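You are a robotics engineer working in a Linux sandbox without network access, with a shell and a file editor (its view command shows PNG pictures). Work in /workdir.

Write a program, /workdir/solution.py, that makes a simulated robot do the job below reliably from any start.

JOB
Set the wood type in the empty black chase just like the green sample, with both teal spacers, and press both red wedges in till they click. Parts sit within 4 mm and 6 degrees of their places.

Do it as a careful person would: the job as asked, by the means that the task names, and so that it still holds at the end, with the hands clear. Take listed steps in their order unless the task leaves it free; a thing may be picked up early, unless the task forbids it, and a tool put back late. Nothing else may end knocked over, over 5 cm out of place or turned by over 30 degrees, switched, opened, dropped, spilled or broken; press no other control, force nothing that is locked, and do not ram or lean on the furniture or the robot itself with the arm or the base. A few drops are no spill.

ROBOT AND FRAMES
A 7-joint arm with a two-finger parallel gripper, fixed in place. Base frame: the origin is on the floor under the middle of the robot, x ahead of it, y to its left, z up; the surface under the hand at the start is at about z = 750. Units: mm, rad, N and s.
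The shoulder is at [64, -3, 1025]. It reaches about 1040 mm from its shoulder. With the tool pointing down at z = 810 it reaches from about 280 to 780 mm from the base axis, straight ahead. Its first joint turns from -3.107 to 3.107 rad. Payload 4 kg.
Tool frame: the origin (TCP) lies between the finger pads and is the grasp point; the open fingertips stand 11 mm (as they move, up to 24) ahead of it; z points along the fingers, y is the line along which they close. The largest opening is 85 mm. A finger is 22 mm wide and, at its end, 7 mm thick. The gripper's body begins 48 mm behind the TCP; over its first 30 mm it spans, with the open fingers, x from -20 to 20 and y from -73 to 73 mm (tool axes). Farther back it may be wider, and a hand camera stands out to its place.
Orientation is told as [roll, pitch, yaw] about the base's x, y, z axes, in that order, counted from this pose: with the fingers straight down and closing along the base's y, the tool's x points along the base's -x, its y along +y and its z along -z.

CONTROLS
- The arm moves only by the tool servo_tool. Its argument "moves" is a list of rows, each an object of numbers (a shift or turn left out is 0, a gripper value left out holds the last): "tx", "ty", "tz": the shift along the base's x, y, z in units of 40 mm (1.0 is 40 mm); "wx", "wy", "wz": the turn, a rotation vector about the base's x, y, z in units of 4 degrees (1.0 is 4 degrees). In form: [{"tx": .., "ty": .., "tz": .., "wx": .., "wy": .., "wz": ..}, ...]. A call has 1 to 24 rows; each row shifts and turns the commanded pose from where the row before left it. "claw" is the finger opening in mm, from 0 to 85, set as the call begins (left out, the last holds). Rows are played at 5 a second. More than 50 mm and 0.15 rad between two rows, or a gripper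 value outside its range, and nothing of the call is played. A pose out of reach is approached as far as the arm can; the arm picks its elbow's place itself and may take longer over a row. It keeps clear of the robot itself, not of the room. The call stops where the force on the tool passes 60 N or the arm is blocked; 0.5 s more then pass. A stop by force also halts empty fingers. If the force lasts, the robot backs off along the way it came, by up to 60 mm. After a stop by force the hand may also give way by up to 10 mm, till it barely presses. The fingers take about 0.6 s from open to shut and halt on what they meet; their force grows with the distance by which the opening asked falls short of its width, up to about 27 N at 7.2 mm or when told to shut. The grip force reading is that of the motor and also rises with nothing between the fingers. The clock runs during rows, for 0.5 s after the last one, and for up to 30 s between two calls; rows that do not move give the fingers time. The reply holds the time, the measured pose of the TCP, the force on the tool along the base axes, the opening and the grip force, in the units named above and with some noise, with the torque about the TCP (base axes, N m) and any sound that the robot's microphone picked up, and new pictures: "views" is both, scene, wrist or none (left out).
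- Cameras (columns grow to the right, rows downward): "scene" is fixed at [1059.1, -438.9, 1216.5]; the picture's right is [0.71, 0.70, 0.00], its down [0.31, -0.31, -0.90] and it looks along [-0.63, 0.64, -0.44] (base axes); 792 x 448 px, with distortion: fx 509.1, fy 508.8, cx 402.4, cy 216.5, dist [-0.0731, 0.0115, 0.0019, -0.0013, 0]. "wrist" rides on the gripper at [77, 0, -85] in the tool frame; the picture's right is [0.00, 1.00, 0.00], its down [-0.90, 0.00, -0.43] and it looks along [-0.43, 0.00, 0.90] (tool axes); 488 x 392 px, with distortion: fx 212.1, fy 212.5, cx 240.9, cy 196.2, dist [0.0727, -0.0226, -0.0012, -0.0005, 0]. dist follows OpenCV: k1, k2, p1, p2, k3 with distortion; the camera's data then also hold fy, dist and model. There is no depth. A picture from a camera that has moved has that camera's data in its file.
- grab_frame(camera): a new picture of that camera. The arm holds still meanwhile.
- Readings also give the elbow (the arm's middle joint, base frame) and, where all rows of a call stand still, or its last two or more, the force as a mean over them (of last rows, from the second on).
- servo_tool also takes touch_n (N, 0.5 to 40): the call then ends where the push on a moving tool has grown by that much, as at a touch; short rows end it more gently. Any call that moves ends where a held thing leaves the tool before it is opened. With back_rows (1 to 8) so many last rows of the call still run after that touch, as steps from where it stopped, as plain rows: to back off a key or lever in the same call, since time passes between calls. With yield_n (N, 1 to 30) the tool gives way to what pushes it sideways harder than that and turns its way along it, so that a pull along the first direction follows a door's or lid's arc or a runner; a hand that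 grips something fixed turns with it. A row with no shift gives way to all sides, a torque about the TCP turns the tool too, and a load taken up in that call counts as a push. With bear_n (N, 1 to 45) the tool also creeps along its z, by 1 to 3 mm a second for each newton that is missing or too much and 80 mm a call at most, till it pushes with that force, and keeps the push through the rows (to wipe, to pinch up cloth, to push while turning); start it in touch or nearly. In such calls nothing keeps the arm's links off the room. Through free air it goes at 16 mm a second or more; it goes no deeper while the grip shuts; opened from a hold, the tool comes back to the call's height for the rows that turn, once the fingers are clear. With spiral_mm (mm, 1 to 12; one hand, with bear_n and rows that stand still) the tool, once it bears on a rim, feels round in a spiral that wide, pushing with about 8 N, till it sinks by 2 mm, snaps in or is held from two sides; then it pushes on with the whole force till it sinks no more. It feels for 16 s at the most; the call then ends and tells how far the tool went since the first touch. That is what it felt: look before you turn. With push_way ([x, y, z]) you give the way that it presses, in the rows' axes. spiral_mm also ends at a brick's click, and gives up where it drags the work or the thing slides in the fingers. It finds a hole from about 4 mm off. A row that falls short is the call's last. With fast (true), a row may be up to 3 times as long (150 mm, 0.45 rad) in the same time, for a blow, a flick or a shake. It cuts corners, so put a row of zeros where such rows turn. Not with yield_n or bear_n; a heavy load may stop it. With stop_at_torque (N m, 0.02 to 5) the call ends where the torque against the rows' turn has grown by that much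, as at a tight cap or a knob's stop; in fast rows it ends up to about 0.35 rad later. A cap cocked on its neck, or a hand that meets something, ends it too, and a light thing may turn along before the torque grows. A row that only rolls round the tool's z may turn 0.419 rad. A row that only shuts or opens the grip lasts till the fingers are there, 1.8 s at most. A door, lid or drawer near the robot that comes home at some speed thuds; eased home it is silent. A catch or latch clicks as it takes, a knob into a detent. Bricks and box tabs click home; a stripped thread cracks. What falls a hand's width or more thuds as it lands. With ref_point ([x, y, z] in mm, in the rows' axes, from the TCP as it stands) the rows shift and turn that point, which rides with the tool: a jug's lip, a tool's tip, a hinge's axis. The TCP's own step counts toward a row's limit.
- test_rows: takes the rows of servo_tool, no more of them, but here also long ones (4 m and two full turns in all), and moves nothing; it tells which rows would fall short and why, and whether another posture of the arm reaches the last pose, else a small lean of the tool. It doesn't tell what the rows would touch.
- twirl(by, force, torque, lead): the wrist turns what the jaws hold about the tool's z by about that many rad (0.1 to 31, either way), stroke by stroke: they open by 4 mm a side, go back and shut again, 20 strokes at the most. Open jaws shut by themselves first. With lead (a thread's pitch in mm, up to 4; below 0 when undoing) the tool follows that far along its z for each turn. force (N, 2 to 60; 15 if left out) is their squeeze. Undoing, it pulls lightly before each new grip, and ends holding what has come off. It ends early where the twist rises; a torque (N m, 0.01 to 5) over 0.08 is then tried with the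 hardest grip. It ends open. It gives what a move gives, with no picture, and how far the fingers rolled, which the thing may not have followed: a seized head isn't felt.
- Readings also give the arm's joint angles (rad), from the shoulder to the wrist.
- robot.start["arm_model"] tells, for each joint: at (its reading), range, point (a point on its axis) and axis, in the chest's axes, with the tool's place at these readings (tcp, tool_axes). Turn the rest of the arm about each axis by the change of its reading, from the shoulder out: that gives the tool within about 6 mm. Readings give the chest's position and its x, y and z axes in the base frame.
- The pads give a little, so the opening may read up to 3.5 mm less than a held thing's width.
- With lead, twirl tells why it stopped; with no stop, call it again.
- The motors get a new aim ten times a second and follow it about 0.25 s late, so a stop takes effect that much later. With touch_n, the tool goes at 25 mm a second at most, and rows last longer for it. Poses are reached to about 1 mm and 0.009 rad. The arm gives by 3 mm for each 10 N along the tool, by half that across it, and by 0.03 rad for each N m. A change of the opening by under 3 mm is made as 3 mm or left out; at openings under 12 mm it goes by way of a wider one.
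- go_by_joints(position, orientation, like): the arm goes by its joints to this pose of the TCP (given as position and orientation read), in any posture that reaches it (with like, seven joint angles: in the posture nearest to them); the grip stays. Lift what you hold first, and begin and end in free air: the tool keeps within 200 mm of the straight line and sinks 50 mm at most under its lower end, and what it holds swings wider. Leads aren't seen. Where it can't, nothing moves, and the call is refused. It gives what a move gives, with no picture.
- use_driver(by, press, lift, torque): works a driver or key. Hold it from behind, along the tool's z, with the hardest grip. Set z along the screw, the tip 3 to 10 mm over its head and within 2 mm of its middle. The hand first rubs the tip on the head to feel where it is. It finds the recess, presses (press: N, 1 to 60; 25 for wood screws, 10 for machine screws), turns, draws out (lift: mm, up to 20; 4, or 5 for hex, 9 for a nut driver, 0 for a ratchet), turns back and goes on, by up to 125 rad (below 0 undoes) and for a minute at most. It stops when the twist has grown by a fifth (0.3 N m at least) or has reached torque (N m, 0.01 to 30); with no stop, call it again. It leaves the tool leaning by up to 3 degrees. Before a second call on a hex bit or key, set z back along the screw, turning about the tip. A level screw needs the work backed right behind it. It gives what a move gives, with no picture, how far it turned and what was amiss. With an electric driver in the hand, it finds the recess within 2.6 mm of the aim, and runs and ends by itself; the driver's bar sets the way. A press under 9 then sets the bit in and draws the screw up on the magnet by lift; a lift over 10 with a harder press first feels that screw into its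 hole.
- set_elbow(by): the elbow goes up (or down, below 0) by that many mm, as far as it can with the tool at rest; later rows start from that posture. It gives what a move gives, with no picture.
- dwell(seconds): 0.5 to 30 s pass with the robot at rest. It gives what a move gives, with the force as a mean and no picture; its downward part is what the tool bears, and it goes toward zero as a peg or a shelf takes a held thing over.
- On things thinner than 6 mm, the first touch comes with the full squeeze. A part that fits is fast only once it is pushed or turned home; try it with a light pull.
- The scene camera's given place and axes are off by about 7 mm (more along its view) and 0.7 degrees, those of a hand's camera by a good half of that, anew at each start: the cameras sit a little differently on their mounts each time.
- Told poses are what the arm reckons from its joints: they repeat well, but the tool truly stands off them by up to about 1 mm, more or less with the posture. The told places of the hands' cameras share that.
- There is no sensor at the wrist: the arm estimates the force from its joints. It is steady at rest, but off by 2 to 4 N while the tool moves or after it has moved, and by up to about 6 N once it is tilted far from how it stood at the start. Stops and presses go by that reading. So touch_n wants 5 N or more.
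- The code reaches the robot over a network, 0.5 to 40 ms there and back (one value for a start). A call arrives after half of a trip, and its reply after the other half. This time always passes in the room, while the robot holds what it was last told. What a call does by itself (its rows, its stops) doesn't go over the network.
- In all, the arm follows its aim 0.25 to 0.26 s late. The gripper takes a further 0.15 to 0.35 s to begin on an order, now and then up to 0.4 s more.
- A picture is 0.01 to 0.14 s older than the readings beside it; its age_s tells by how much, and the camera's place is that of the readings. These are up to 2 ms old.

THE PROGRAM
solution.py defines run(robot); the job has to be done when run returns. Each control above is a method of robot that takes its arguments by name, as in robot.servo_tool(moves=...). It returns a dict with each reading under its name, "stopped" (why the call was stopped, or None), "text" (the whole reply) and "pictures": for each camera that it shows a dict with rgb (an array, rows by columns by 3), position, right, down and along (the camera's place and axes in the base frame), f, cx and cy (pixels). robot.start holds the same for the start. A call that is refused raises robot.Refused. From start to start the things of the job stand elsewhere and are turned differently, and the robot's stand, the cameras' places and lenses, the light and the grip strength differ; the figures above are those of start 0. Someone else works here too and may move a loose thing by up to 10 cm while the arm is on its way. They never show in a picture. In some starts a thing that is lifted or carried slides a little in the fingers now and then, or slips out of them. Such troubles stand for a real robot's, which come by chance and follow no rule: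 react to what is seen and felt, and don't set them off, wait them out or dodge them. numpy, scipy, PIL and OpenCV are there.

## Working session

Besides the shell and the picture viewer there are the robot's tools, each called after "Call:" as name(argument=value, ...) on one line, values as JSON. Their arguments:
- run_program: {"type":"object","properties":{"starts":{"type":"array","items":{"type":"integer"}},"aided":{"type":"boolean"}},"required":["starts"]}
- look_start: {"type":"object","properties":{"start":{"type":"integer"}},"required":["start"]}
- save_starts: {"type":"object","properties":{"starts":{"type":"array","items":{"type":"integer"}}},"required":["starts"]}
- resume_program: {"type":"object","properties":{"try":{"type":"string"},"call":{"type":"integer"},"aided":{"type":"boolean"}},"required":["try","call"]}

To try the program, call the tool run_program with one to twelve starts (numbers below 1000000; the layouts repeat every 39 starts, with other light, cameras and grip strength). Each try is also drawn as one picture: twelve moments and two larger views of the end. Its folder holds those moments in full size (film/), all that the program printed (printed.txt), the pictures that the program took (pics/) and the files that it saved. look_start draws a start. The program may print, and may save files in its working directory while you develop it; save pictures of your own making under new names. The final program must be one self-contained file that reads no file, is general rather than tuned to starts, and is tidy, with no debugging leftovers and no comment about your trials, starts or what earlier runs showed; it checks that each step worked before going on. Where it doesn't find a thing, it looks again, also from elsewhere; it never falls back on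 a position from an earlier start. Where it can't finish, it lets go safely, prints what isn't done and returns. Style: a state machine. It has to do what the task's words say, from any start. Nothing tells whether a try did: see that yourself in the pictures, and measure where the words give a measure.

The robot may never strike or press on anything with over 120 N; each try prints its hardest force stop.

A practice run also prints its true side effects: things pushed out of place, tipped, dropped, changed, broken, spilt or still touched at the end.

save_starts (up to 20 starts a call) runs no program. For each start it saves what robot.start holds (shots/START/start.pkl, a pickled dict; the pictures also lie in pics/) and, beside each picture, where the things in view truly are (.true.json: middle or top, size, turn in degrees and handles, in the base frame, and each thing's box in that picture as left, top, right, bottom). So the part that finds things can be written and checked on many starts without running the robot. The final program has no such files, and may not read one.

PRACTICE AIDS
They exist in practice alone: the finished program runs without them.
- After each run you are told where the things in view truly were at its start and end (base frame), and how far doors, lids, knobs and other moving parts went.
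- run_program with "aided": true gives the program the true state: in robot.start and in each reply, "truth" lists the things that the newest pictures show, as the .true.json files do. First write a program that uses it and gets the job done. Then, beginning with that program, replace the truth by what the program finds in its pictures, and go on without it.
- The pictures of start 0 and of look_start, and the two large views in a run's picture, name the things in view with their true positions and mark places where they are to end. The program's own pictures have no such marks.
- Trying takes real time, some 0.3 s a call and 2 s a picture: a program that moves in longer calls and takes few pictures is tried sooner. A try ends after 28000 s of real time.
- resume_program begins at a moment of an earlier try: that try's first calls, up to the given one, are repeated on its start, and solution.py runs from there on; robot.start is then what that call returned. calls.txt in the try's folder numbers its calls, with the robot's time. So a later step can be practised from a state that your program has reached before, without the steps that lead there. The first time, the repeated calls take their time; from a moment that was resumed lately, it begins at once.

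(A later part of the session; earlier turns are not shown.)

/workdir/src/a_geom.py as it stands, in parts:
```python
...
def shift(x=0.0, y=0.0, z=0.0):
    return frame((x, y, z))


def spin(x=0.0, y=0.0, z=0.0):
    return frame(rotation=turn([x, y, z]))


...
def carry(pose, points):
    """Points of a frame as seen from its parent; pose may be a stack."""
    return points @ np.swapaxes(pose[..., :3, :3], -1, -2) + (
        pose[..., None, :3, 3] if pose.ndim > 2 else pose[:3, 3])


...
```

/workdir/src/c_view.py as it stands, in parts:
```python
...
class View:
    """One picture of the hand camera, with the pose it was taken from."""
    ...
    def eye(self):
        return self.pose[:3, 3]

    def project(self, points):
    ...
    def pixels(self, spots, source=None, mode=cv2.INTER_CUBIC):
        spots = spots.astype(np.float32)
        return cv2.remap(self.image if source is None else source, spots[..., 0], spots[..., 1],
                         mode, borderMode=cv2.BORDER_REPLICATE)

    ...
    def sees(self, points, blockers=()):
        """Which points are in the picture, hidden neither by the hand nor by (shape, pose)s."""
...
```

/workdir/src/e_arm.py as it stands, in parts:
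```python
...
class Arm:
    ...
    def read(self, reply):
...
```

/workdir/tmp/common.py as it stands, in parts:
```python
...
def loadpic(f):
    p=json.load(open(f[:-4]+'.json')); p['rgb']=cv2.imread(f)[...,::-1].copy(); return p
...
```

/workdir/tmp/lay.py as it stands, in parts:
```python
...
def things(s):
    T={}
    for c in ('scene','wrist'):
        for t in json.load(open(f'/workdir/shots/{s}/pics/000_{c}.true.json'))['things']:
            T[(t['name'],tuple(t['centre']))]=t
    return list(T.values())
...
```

```bash
cd /workdir && cat src/c_view.py src/d_things.py
```

```text
# ---------------------------------------------------------------- pictures

class View:
    """One picture of the hand camera, with the pose it was taken from."""

    def __init__(self, picture, gap, mount):
        self.image = np.asarray(picture["rgb"], np.float32)
        axes = np.array([picture["right"], picture["down"], picture["along"]], float).T
        self.told = frame(picture["position"], Rotation.from_matrix(axes).as_matrix())
        self.tool = self.told @ inv(CAMERA)
        self.focal = np.array([picture["f"], picture.get("fy", picture["f"])], float)
        self.centre = np.array([picture["cx"], picture["cy"]], float)
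        self.dist = np.array(picture.get("dist", [0] * 5), float)
        self.gap = gap
        self.mount = mount

    @property
    def pose(self):
        return self.told @ self.mount

    @property
    def eye(self):
        return self.pose[:3, 3]

    def project(self, points):
        local = carry(inv(self.pose), points)
        flat = local[..., :2] / np.maximum(local[..., 2:], 1.0)
        x, y = flat[..., 0].clip(-1.8, 1.8), flat[..., 1].clip(-1.5, 1.5)
        k1, k2, p1, p2, k3 = self.dist
        r2 = np.minimum(x * x + y * y, 2.6)
        gain = 1 + r2 * (k1 + r2 * (k2 + r2 * k3))
        return np.stack([x * gain + 2 * p1 * x * y + p2 * (r2 + 2 * x * x),
                         y * gain + p1 * (r2 + 2 * y * y) + 2 * p2 * x * y],
                        -1) * self.focal + self.centre

    def pixels(self, spots, source=None, mode=cv2.INTER_CUBIC):
        spots = spots.astype(np.float32)
        return cv2.remap(self.image if source is None else source, spots[..., 0], spots[..., 1],
                         mode, borderMode=cv2.BORDER_REPLICATE)

    @cached_property
    def clear(self):
        """Mask of the pixels that the hand leaves free."""
        mask = np.zeros(self.image.shape[:2], np.uint8)
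        mask[3:-3, 3:-3] = 1
        for solid in finger_solids(self.gap):
            points = sample_lines(solid.lines, 6.0)[0]
            points = carry(self.tool, np.vstack([points, solid.corners]))
            spots = self.project(points[carry(inv(self.pose), points)[:, 2] > 15])
            cv2.fillConvexPoly(mask, cv2.convexHull(spots.round().astype(np.int32)), 0)
        return mask

    def look_up(self, table, spots):
        columns = np.rint(spots[..., 0]).astype(int).clip(0, table.shape[1] - 1)
        rows = np.rint(spots[..., 1]).astype(int).clip(0, table.shape[0] - 1)
        return table[rows, columns]

    def sees(self, points, blockers=()):
        """Which points are in the picture, hidden neither by the hand nor by (shape, pose)s."""
        spots = self.project(points)
        height, width = self.image.shape[:2]
        seen = ((spots > 4) & (spots < [width - 5, height - 5])).all(-1)
        groups = [(finger_solids(self.gap), self.tool, 1.2)]
        groups += [(shape.solids, pose, -0.05) for shape, pose in blockers]
        for solids, pose, margin in groups:
            back = inv(pose)
            local, eye = carry(back, points), carry(back, self.eye)
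            for solid in solids:
                seen[seen] = ~solid.hides(local[seen], eye, margin)
        return seen

    @cached_property
    def slopes(self):
        """Direction of the colour edges, of length 1 where they are strong."""
        smooth = cv2.GaussianBlur(self.image, (0, 0), 0.9)
        dx, dy = (cv2.Sobel(smooth, -1, *order) / 8 for order in ((1, 0), (0, 1)))
        xx, xy, yy = (dx * dx).sum(2), (dx * dy).sum(2), (dy * dy).sum(2)
        angle = 0.5 * np.arctan2(2 * xy, xx - yy)
        power = np.hypot(2 * xy, xx - yy)
        strength = power / (power + 36) * self.clear
        return np.dstack([np.cos(angle), np.sin(angle)]) * strength[..., None]

    def normals(self, points, ways):
        spots = self.project(points)
        along = unit(self.project(points + 0.5 * ways) - spots)
        return spots, along[..., ::-1] * [1, -1]

    def edges_near(self, spots, normals, reach):
        """Offset of the nearest strong edge along each normal, and its contrast."""
        steps = span(reach + 1, 0.5)
        line = spots[:, None] + steps[:, None] * normals[:, None]
        along = (normals[:, ::-1] * [1, -1])[:, None]
        profile = sum(self.pixels(line + k * along) for k in (-1, 0, 1)) / 3
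        slope = norm(profile[:, 2:] - profile[:, :-2], axis=2)
        left, mid, right = slope[:, :-2], slope[:, 1:-1], slope[:, 2:]
        worth = np.where((mid >= left) & (mid > right), np.sqrt(mid), 0)
        worth = worth * np.exp(-0.5 * (steps[2:-2] / reach) ** 2)
        best = np.arange(len(spots)), worth.argmax(1)
        bend = np.minimum(left[best] - 2 * mid[best] + right[best], -1e-6)
        offset = steps[2:-2][best[1]] + 0.25 * (left[best] - right[best]) / bend
        found = worth[best] > 0
        return np.where(found, offset, 0), np.where(found, mid[best], 0)


Fit = namedtuple("Fit", "pose support count spread")


def edge_matches(view, shape, pose, blockers, reach):
    """The shape's visible edge points, matched to the edges of the picture."""
    points = shape.edges(pose, view.eye)
    chosen = np.flatnonzero(view.sees(points, [(shape, pose), *blockers]))
    if len(chosen) < 4:
        return None
    spots, normals = view.normals(points[chosen], shape.ways[chosen] @ pose[:3, :3].T)
    offset, contrast = view.edges_near(spots, normals, reach)
    weight = (contrast ** 2 / (contrast ** 2 + 12 ** 2)) * (contrast > 4)
    a, b = cKDTree(spots).query_pairs(4.0, output_type="ndarray").T
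    apart = np.abs(((spots[a] - spots[b]) * normals[a]).sum(1))
    crowded = ((shape.numbers[chosen[a]] != shape.numbers[chosen[b]]) & (apart > 0.6)
               & (apart < 2.6) & (np.abs((normals[a] * normals[b]).sum(1)) > 0.97))
    weight[np.r_[a[crowded], b[crowded]]] *= 0.15
    return points[chosen], normals, offset, weight


def fit(shape, pose, views, doubt, blockers=(), reaches=(3, 2, 1.5, 1.2), anchor=None, axes=None):
    """Move a shape till its edges lie on those in the pictures.

    doubt holds six standard deviations (shifts, turns) about the anchor pose, along the axes
    of the frame `axes`: by default the base's axes at the shape's middle.
    """
    anchor = pose if anchor is None else anchor
    axes = frame(carry(anchor, shape.middle)) if axes is None else axes
    back = inv(axes)
    prior = np.diag(1 / np.array(doubt, float) ** 2)
    for reach in reaches:
        rows, gaps, weights = [np.zeros((0, 6))], [np.zeros(0)], [np.zeros(0)]
        for view in views:
            matches = edge_matches(view, shape, pose, blockers, reach)
            if matches is not None:
                points, normals, offset, weight = matches
                moved = view.project(carry(axes @ NUDGES @ back, points)) - view.project(points)
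                rows.append((moved * normals).sum(2).T / NUDGE_SIZES)
                gaps.append(offset)
                weights.append(weight)
        rows, gaps, weights = np.vstack(rows), np.concatenate(gaps), np.concatenate(weights)
        drift = untwist(back @ pose @ inv(anchor) @ axes)
        step = np.zeros(6)
        for softness in (0.6, 0.4, 0.3, 0.3):
            trust = weights / (1 + ((gaps - rows @ step) / (softness * reach)) ** 2) ** 2 / 0.5 ** 2
            normal = rows.T @ (rows * trust[:, None]) + prior
            step = np.linalg.solve(normal, rows.T @ (trust * gaps) - prior @ drift)
        pose = axes @ twist(step) @ back @ pose
    hits = (np.abs(gaps - rows @ step) < 0.7) & (weights > 0.02)
    return Fit(pose, hits.mean() if len(hits) else 0.0, len(hits), np.sqrt(np.diag(inv(normal))))


def edge_score(view, shape, poses, seen):
    """For each of a stack of poses, how well the edge points `seen` lie on the picture's edges."""
    ways = shape.ways[seen] @ np.swapaxes(poses[:, :3, :3], 1, 2)
    spots, normals = view.normals(carry(poses, shape.points[seen]), ways)
    slopes = view.look_up(view.slopes, spots)
    return ((slopes * normals).sum(2) ** 4 / np.maximum((slopes ** 2).sum(2), 1e-3) ** 1.5).sum(1)
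# ---------------------------------------------------------------- the things of the job

BED, RIM = 5.0, 17.0                    # heights in the chase
END, BACK, LEDGE, FRONT = 105.3, 35.3, -25.1, -34.5
POCKETS, POCKET_HALF = (-55.0, 55.0), 20.7
BODY, FACE = 20.0, 23.2                 # heights of a letter's block and of its face
DEPTH = 42.0

# Width of each letter's block and the outlines of its mirrored face.
GLYPHS = {
    "S": (23.8, "-.5,18.4 -6,17 -8.4,13.7 -9.4,9.3 -4.9,8.3 -3.4,11.8 .1,13 3,11.7 3.8,7.8 1.9,4.8 "
                "-5.9,1.8 -9,-1.3 -10.3,-7.3 -9,-13.8 -5.2,-17.4 -.4,-18.3 4.4,-17.4 8,-14.1 "
                "9.8,-8.5 5.2,-7.2 3.4,-11.3 -.9,-12.6 -4.4,-11.3 -5.5,-7.3 -3.4,-3.7 5,-.5 "
                "7.9,2.8 8.8,8.1 7.9,13.7 4.7,17.2"),
    "N": (30.3, "13.2,18 5.7,18 -7.4,-8.9 -7.4,18 -13.2,18 -13.2,-18 -5.7,-18 7.4,8.9 7.4,-18 "
                "13.2,-18"),
    "E": (20.9, "-8.1,18 -8.1,12.1 4,12.1 4,3.2 -7.2,3.2 -7.2,-2.7 4,-2.7 4,-12.1 -8.6,-12.1 "
                "-8.6,-18 8.5,-18 8.5,18"),
    "D": (27.8, "12,18.1 1.5,18.2 -4.4,16.9 -8.9,12.9 -11.2,6.9 -11.8,0 -11,-6.9 -8.7,-12.6 "
                "-4.5,-17 1.4,-18 12,-18; 6.3,-12.1 1.5,-12.2 -2.8,-10.6 -5.1,-6.3 -6.1,0 "
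                "-5.4,6.5 -2.9,10.7 1.7,12.2 6.3,12.3"),
    "R": (25.9, "11.1,18 -1.8,18 -6.4,16.6 -9.2,12.6 -9.8,6.5 -8.5,.6 -4.7,-3.2 -10.8,-18 -5,-18 "
                ".4,-4.5 6.1,-4.5 6.1,-18 11.1,-18; 6.1,1.7 -1.2,1.6 -3.7,3 -4.8,6.8 -3.9,10.7 "
                "-.9,12.1 6.1,12.2"),
    "A": (32.0, "3.7,18 -3.7,18 -14.1,-18 -8,-18 -5.3,-9 5.3,-9 8,-18 14.1,-18; "
                "0,10.6 4.1,-3.1 -4.1,-3.1"),
    "G": (29.0, "-1,18.5 -6.9,16.6 -10.5,13.2 -12.2,8.8 -7.3,6.8 -5.1,10.7 -.8,12.2 3.6,11.1 "
                "6.1,6.8 7.1,0 6.1,-7.2 3.4,-11.1 -1.4,-12.5 -7.5,-10.2 -7.5,-4.6 -1.4,-4.6 -1.4,1 "
                "-12.7,1 -12.7,-12.5 -7.3,-17 -.3,-18.5 6.1,-16.8 10.8,-11.4 12.4,-3.6 12.5,3.7 "
                "10.3,11.9 5.8,17"),
}


def glyph_outlines(letter):
    return [np.array([pair.split(",") for pair in text.split()], float)
            for text in GLYPHS[letter][1].split(";")]


def letter_shape(letter):
    half = GLYPHS[letter][0] / 2
    body = box(-half, half, -DEPTH / 2, DEPTH / 2, 0, BODY)
    face = [line for outline in glyph_outlines(letter) for line in level(outline, FACE)]
    shape = Shape([body], face + body.lines, 1.5)
    shape.inked = shape.numbers < len(face)
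    return shape


def spacer_shape(length, width, step):
    body = box(-length / 2, length / 2, -width / 2, width / 2, 0, BODY)
    return Shape([body], body.lines, step)


def wedge_shape():
    """A wedge standing on its thin edge."""
    body = Solid([(-3.75, 0), (3.75, 0), (5.85, 9), (5.85, 23), (-5.85, 23), (-5.85, 9)],
                 -20, 20, axis=0)
    return Shape([body], [(a, b) for a, b in body.lines if not a[2] == b[2] == 9], 1.2)


def chase_shape():
    """The chase, with x along it and the wedge pockets towards -y."""
    far, side = 121.1, 51.0
    a, b = POCKETS[1] - POCKET_HALF, POCKETS[1] + POCKET_HALF
    right = [(END, BACK), (END, LEDGE), (b, LEDGE), (b, FRONT), (a, FRONT), (a, LEDGE)]
    inner = right + [(-x, y) for x, y in reversed(right)]
    rails = [(-far, far, BACK, side), (-far, far, -side, FRONT), (-a, a, -side, LEDGE),
             (END, far, -side, side), (-far, -END, -side, side),
             (b, far, -side, LEDGE), (-far, -b, -side, LEDGE)]
    outer = [(-far, -side), (far, -side), (far, side), (-far, side)]
    return Shape([box(*rail, 0, RIM - 0.2) for rail in rails],
                 level(outer, RIM - 0.2) + level(inner, RIM - 0.2) + level(inner, BED + 0.3), 3.0)


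SHAPES = {letter: letter_shape(letter) for letter in GLYPHS}
SHAPES.update(block=spacer_shape(17.7, DEPTH, 1.5), stick=spacer_shape(208.8, 13.8, 2.5),
              wedge=wedge_shape(), chase=chase_shape())
```

```bash
cd /workdir && cat src/e_arm.py src/x_survey.py tmp/common.py tmp/chasefit.py
```

```text
# ---------------------------------------------------------------- the arm

class Trouble(Exception):
    """A step did not go as planned."""


class Arm:
    """Moves the tool through poses, and keeps the latest readings."""

    def __init__(self, robot):
        self.robot = robot
        self.read(robot.start)
        model = robot.start["arm_model"]
        joints = np.array(model["point"], float)
        self.shoulder = (np.r_[joints[0, :2], joints[1, 2]] @ np.array(robot.start["chest axes"])
                         + robot.start["chest position"])
        self.upper, self.fore = norm(joints[3] - joints[1]), norm(joints[5] - joints[3])
        self.hand = norm(model["tcp"] - joints[5])

    def read(self, reply):
        rotation = Rotation.from_euler("xyz", reply["orientation"]).as_matrix()
        self.pose = frame(reply["position"], rotation) @ DOWN
        self.gap = reply["finger_gap"]
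        self.force = np.array(reply.get("mean force", reply["contact_force"]), float)
        self.joints = np.array(reply["joint angles"])
        self.stopped = reply["stopped"]
        self.clicked = "click" in reply["text"].lower()

    def azimuth(self, point):
        return np.arctan2(point[1] - self.shoulder[1], point[0] - self.shoulder[0])

    def compose(self, position, lean, roll):
        """Tool pose; at a roll of zero the camera is on the side away from the robot."""
        yaw = self.azimuth(position) + roll - np.pi
        return frame(position, turn(lean) @ turn([0, 0, yaw])) @ DOWN

    def decompose(self, pose):
        """Position, lean and roll of a tool pose."""
        lean = unit(np.cross(-UP, pose[:3, 2])) * np.arccos(np.clip(-pose[2, 2], -1, 1))
        yaw = heading(spin(*-lean) @ pose @ DOWN)
        return pose[:3, 3], lean, wrap(yaw - self.azimuth(pose[:3, 3]) + np.pi)

    def strain(self, pose):
        """Zero for an easy pose, up to 1 near the arm's limits, and more beyond them."""
        wrist = pose[:3, 3] - self.hand * pose[:3, 2] - self.shoulder
        distance, ahead = norm(wrist), unit(wrist)
        cosine = min((self.upper ** 2 + distance ** 2 - self.fore ** 2)
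                     / (2 * self.upper * distance), 1)
        side = unit(np.cross(UP, ahead))
        elbow = self.upper * (cosine * ahead + np.sqrt(1 - cosine ** 2) * np.cross(ahead, side))
        forearm = unit(wrist - elbow)
        hinge = unit(np.cross(forearm, pose[:3, 2]))
        bend, swing, roll = np.arccos(np.clip(
            [forearm @ pose[:3, 2], side @ hinge, -hinge @ pose[:3, 1]], -1, 1))
        roll = max(roll, abs(self.decompose(pose)[2]))
        return max(0, 1 - (self.upper + self.fore - 7 - distance) / 25, (bend - 1.7) / 0.25,
                   (0.45 - bend) / 0.25, (swing - 1.1) / 0.4, (roll - 2.3) / 0.5)

    def call(self, rows, **options):
        for first in range(0, len(rows), 24):
            moves = [dict(zip(("tx", "ty", "tz", "wx", "wy", "wz"), (row / ROW_UNITS).tolist()))
                     for row in rows[first:first + 24]]
            self.read(self.robot.servo_tool(moves=moves, **options))
            if self.stopped:
                break

    def rows(self, targets, step):
        """Rows through the targets, each moved to the nearest place where the arm can stand."""
        rows, last = [], self.pose
        for target in targets:
            steps = np.rint(LATTICE.T @ (target[:3, 3] - self.pose[:3, 3]))
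            target = frame(self.pose[:3, 3] + LATTICE @ steps, target[:3, :3])
            ends = self.decompose(last), self.decompose(target)
            way, lean, roll = (norm(b - a) for a, b in zip(*ends))
            count = int(max(way / step, (lean + roll + way / 300) / min(0.13, step / 80))) + 1
            for part in np.arange(1, count + 1) / count:
                pose = self.compose(*(a + (b - a) * part for a, b in zip(*ends)))
                rows.append(np.r_[pose[:3, 3] - last[:3, 3],
                                  turn_vector(pose[:3, :3] @ last[:3, :3].T)])
                last = pose
            rows += [np.zeros(6)] * 2
        return rows

    def move(self, *targets, step=35.0, **options):
        self.call(self.rows(targets, step), **options)
        if self.stopped or norm(self.pose[:3, 3] - targets[-1][:3, 3]) > 12:
            raise Trouble(f"the arm did not get there ({self.stopped})")

    def feel(self, *targets, step=4.0, push=6.0):
        """Move gently; tells whether a touch ended the move."""
        self.call(self.rows(targets, step), touch_n=push)
        touched = bool(self.stopped)
        if touched:
            self.call([np.zeros(6)])
        return touched

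    def rise(self, height, step=12.0):
        """Go straight up till the TCP is at least that high."""
        if height > self.pose[2, 3] + 0.5:
            self.call(self.rows([shift(z=height - self.pose[2, 3]) @ self.pose], step))

    def set_gap(self, gap):
        self.call([np.zeros(6)] * 3, claw=float(gap))

    def lift_elbow(self):
        if abs(self.joints[2]) > 0.6:
            self.read(self.robot.set_elbow(by=200))

    def picture(self):
        return self.robot.grab_frame(camera="wrist")["pictures"]["wrist"]
def run(robot):
    arm=Arm(robot)
    stops=[(a,700) for a in np.radians([-10,8,26,44,62,80])]+[(a,480) for a in np.radians([86,58,30,2])]
    for a,r in stops:
        way=np.array([np.cos(a),np.sin(a),0])
        R=arm.compose(arm.shoulder+way*r,0.4*np.cross(way,UP),0)
        cam=R@CAMERA
        pose=shift(*(np.r_[(arm.shoulder+way*r)[:2],1035]-cam[:3,3]))@R
        arm.move(pose); 
        arm.lift_elbow()
        arm.picture()
import glob,json,pickle,sys,os,time
for f in ('head','a_geom','b_model','c_view','d_things'): exec(open(f'/workdir/src/{f}.py').read())
np.set_printoptions(suppress=True,linewidth=200,precision=3)
def loadpic(f):
    p=json.load(open(f[:-4]+'.json')); p['rgb']=cv2.imread(f)[...,::-1].copy(); return p
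def overlay(view,items,s=2,mask=True):
    im=cv2.resize(view.image[...,::-1].astype(np.uint8),None,fx=s,fy=s,interpolation=cv2.INTER_CUBIC)
    if mask:
        for c in cv2.findContours(view.clear,cv2.RETR_LIST,cv2.CHAIN_APPROX_NONE)[0]: cv2.polylines(im,[c*s],True,(255,0,255),1)
    for shape,pose in items:
        P=shape.edges(pose,view.eye); P=P[view.sees(P,items)]
        for u in view.project(P): cv2.circle(im,tuple(np.rint(((u+.5)*s-.5)*8).astype(int).tolist()),8,(0,255,0),-1,cv2.LINE_AA,3)
    return im
def tile(ims,nc,out='/workdir/tmp/a.png'):
    ims=list(ims); H=max(i.shape[0] for i in ims);W=max(i.shape[1] for i in ims)
    ims=[np.pad(i,((0,H-i.shape[0]),(0,W-i.shape[1]),(0,0))) for i in ims]
    while len(ims)%nc: ims.append(np.zeros_like(ims[0]))
    cv2.imwrite(out,np.vstack([np.hstack(ims[i:i+nc]) for i in range(0,len(ims),nc)]))
sys.path.insert(0,'/workdir/tmp')
import lay
def truth(s):
    out=[]
    for t in lay.things(s%39):
        n=t['name']; c=np.array(t['centre'],float); P=shift(c[0],c[1],t['foot_top_z'][0])@spin(z=np.radians(t['yaw']))
        if n.startswith('letter'): out.append((n.split()[1].upper(),P))
        elif n.startswith('spacing'): out.append((n.split()[1],P))
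        elif n=='red wedge': out.append(('wedge',P@shift(z=5.85)@spin(x=np.pi/2)@shift(z=-11.5)))
        elif n=='black chase': out.append(('chase',P))
    return out
exec(open('/workdir/tmp/common.py').read())
def chase(d):
    X,Y,x,yb,yf,yl,p0,p1,h,fl=d
    inner=[(-x,yb),(x,yb),(x,yl),(p1,yl),(p1,yf),(p0,yf),(p0,yl),(-p0,yl),(-p0,yf),(-p1,yf),(-p1,yl),(-x,yl)]
    solids=[box(-X,X,yb,Y,0,h),box(-X,X,-Y,yf,0,h),box(-X,-x,-Y,Y,0,h),box(x,X,-Y,Y,0,h),box(-p0,p0,-Y,yl,0,h),box(p1,X,-Y,yl,0,h),box(-X,-p1,-Y,yl,0,h)]
    return Shape(solids,level([(-X,-Y),(X,-Y),(X,Y),(-X,Y)],h)+level(inner,h)+level(inner,fl),3.0)
d0=np.array([121,51,105,35,-35,-26,34.5,75.5,17,3.])
fs=sorted(glob.glob('/workdir/runs/008_start0/pics/*wrist.png'))[1:]
mount=np.eye(4)
V=[View(loadpic(f),85,mount) for f in fs[:16]]
T=shift(566,219,750)@spin(z=np.radians(-65))
sh=chase(d0)
def solo(sh,v,T):
    seen=np.flatnonzero(v.sees(carry(T,sh.points),[(sh,T)]))[::4]
    g=grid(span(7,1),span(7,1),span(6,1.5),[0],[0],span(.012,.012)); P=T@twist(g)
    return fit(sh,P[edge_score(v,sh,P,seen).argmax()],[v],[10,10,10,.03,.03,.1],reaches=(4,3,2,1.5,1.2,1.2))
F=[solo(sh,v,T) for v in V]
for f in F: print(untwist(inv(T)@f.pose)*[1,1,1,57.3,57.3,57.3],round(f.support,2),f.count,f.spread*[1,1,1,57.3,57.3,57.3])
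C=[inv(v.pose)@f.pose for v,f in zip(V,F)]
pts=np.array([[x,y,17] for x in (-60,60) for y in (-40,40)])
def res(x): return np.concatenate([(carry(v.told@twist(x[:6])@c,pts)-carry(T@twist(x[6:]),pts)).ravel() for v,c in zip(V,C)]+[x[:3]/4*.3])
r=least_squares(res,np.zeros(12),loss='soft_l1',f_scale=.5); print(r.x)
mount[:]=twist(r.x[:6]); T=T@twist(r.x[6:])
F=[fit(sh,T,[v],[10,10,10,.03,.03,.1]) for v in V]
for f in F: print(untwist(inv(T)@f.pose)*[1,1,1,57.3,57.3,57.3],round(f.support,2),f.count)
pickle.dump((mount,T,[f.pose for f in F]),open('/workdir/tmp/cal.pkl','wb'))
tile([overlay(V[i],[(sh,F[i].pose)]) for i in (0,5,9,14)],2)
```

```bash
cd /workdir && cat tmp/lay.py tmp/grid.py; ls runs/012_start41/pics | head -30; python tmp/grid.py tmp/a.png 1 4 runs/012_start41/pics/*wrist.png; cat runs/012_start41/printed.txt | head -30
```

```text
import json,pickle,numpy as np,cv2
def things(s):
    T={}
    for c in ('scene','wrist'):
        for t in json.load(open(f'/workdir/shots/{s}/pics/000_{c}.true.json'))['things']:
            T[(t['name'],tuple(t['centre']))]=t
    return list(T.values())
def box(t):
    sx,sy,sz=t['size']
    if t['tilt']==90: sy=sz
    a=np.radians(t['yaw']);R=np.array([[np.cos(a),-np.sin(a)],[np.sin(a),np.cos(a)]])
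    return np.array([[1,1],[-1,1],[-1,-1],[1,-1]])*[sx/2,sy/2]@R.T+t['centre'][:2]
if __name__=='__main__':
    ims=[]
    M=np.array([[1,-1],[1,1]])/2**.5
    for s in range(39):
        im=np.full((240,480,3),255,np.uint8)
        f=lambda p:((p@M.T*[1,-1]+[500,850])*0.35).astype(np.int32)
        for r in (733,): 
            cv2.circle(im,tuple(map(int,f(np.array([0,0.])))),int((r+62)*.35),(200,200,200),1)
        for t in things(s):
            n=t['name']; c=(0,0,255) if 'wedge' in n else (160,160,0) if 'spacing' in n else (0,140,220) if 'letter' in n else (0,0,0) if 'black' in n else (0,150,0) if 'sample' in n else (255,0,255) if t['foot_top_z'][1]>775 else (190,190,190)
            cv2.polylines(im,[f(box(t))],True,c,1,cv2.LINE_AA)
            if 'black' in n:
                b=f(box(t)); cv2.line(im,tuple(map(int,b[2])),tuple(map(int,b[3])),(0,0,255),2)
        cv2.putText(im,str(s),(5,20),0,0.7,(0,0,0),2); cv2.rectangle(im,(0,0),(479,239),(0,0,0),1)
        ims.append(im)
    ims.append(ims[0]*0)
    cv2.imwrite('/workdir/tmp/a.png',np.vstack([np.hstack(ims[i:i+4]) for i in range(0,40,4)]))
    names={}
    for s in range(39):
        for t in things(s): names.setdefault(t['name'],[]).append(list(np.array(t['centre'][:2])@M.T)+[t['foot_top_z'][1]])
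    for n,v in names.items(): v=np.array(v);print(n,len(v),v.min(0).round(),v.max(0).round())
import sys,cv2,numpy as np
out=sys.argv[1]; sc=float(sys.argv[2]); nc=int(sys.argv[3]); fs=sys.argv[4:]
ims=[]
for f in fs:
    im=cv2.imread(f); im=cv2.resize(im,None,fx=sc,fy=sc,interpolation=cv2.INTER_CUBIC if sc>1 else cv2.INTER_AREA)
    cv2.putText(im,f.split('/')[-1][:-4],(5,18),0,0.6,(0,255,255),2); ims.append(im)
H=max(i.shape[0] for i in ims);W=max(i.shape[1] for i in ims)
ims=[np.pad(i,((0,H-i.shape[0]),(0,W-i.shape[1]),(0,0))) for i in ims]
while len(ims)%nc: ims.append(np.zeros_like(ims[0]))
cv2.imwrite(out,np.vstack([np.hstack(ims[i:i+nc]) for i in range(0,len(ims),nc)]))
000_scene.json
000_scene.png
000_wrist.json
000_wrist.png
004_wrist.json
004_wrist.png
007_wrist.json
007_wrist.png
009_wrist.json
009_wrist.png
011_wrist.json
011_wrist.png
014_wrist.json
014_wrist.png
016_wrist.json
016_wrist.png
018_wrist.json
018_wrist.png
021_wrist.json
021_wrist.png
023_wrist.json
023_wrist.png
025_wrist.json
025_wrist.png
```

View /workdir/tmp/a.png

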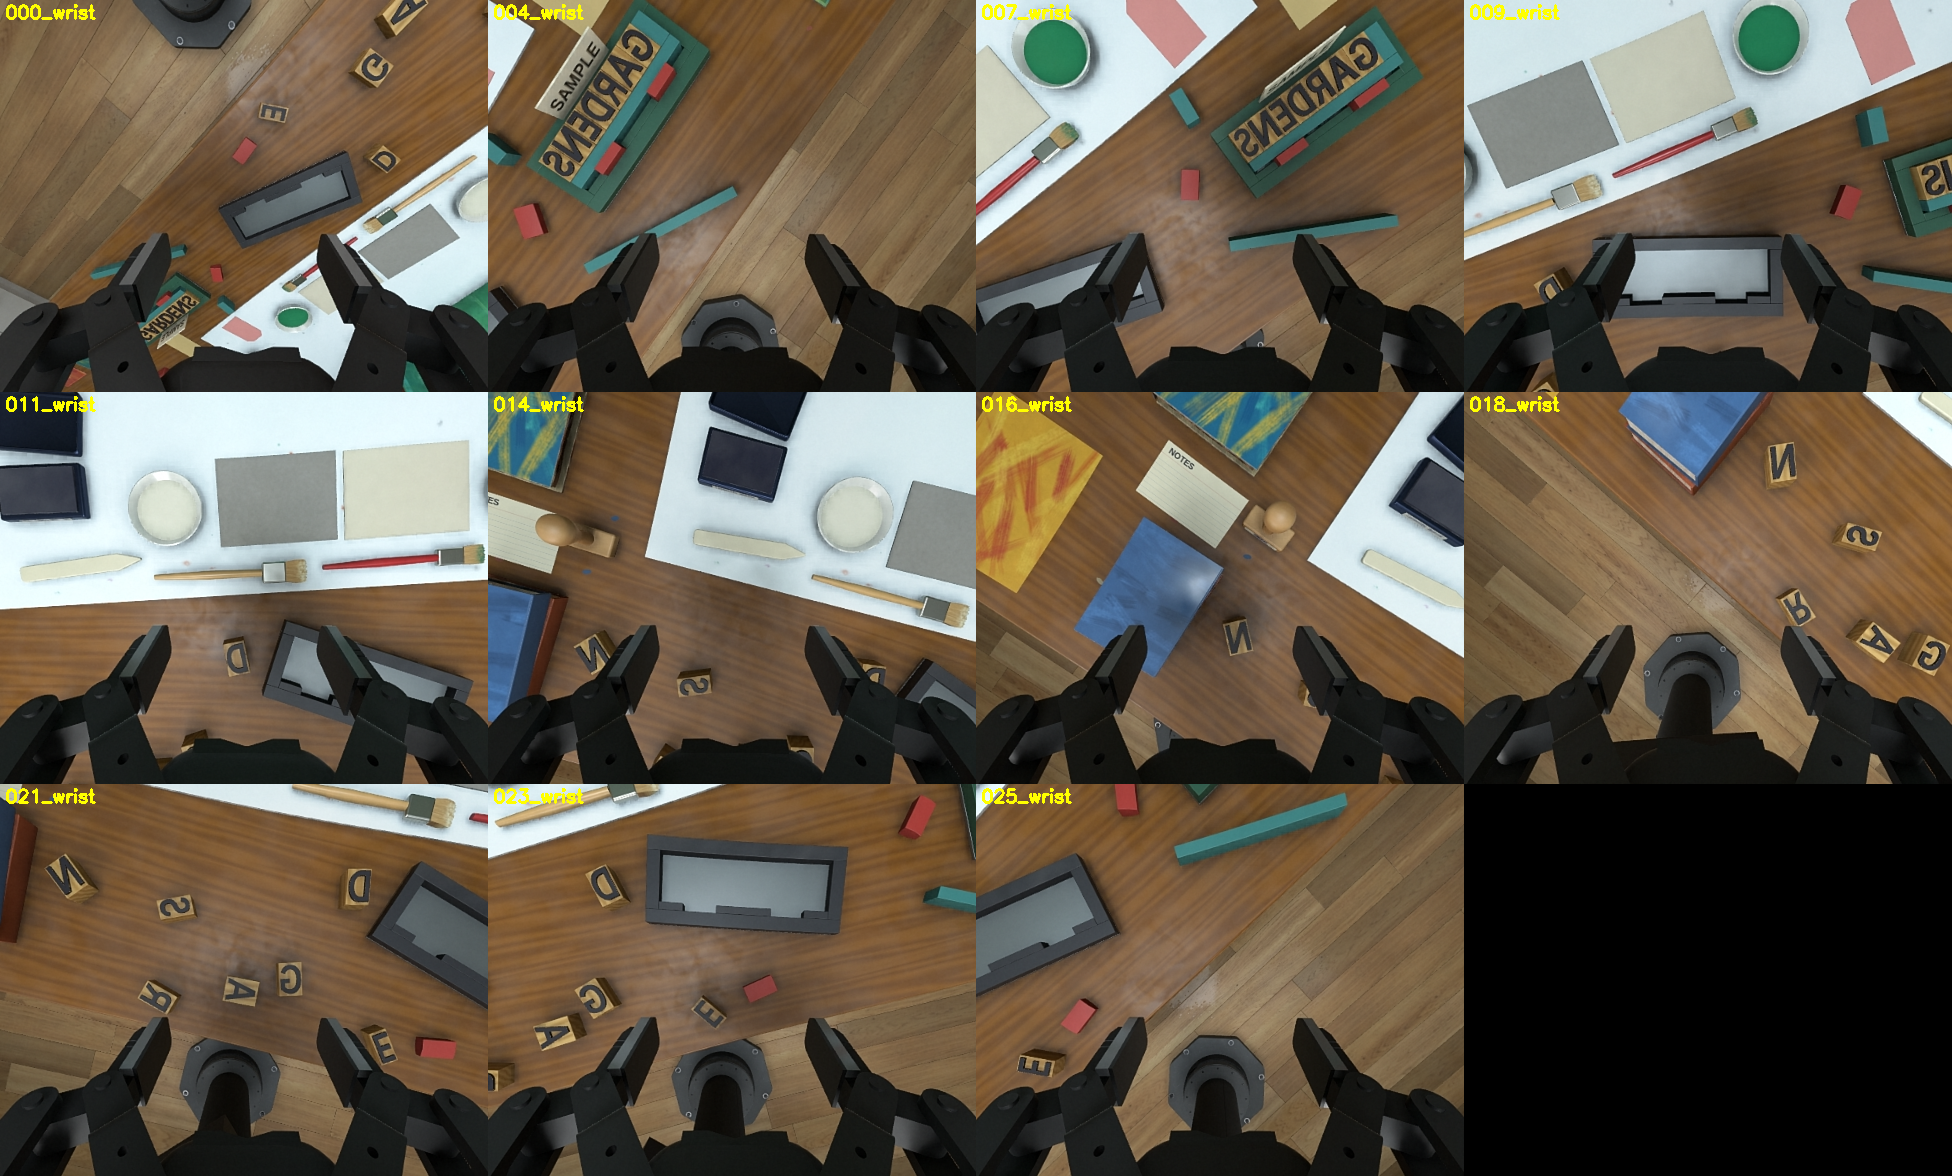

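```bash
cd /workdir && cat > tmp/green.py <<'EOF'
exec(open('/workdir/tmp/common.py').read())
for d in sorted(glob.glob('runs/01[12]_start*')):
    s=int(d.split('start')[1])
    t=[t for t in lay.things(s%39) if 'sample' in t['name']]
    if not t: print(s,'none'); continue
    t=t[0]
    P=shift(t['centre'][0],t['centre'][1],750)@spin(z=np.radians(t['yaw']))
    pts=carry(P,np.array([[x,y,17] for x in range(-110,111,10) for y in (-43,)]+[[x,y,17] for x in (-113,113) for y in range(-30,31,10)],float))
    out=[]
    for f in sorted(glob.glob(d+'/pics/*wrist.png'))[1:]:
        v=View(loadpic(f),85,np.eye(4)); m=v.sees(pts)
        if m.mean()>.8:
            c=v.pixels(v.project(pts[m])[None]); h=cv2.cvtColor(c/255,cv2.COLOR_RGB2HSV)[0]
            out.append(np.median(h,0)*[1,100,100])
    print(s,t['size'],np.round(out).astype(int).tolist())
EOF
python tmp/green.py
```

```text
30 [242.0, 102.0, 53.0] []
56 none
67 none
41 none
42 none
46 none
51 none
54 none
55 none
59 [242.0, 102.0, 53.0] []
62 none
67 none
69 [242.0, 102.0, 53.0] [[161, 45, 29], [161, 45, 31]]
73 none
75 [242.0, 102.0, 53.0] [[158, 37, 28]]
```

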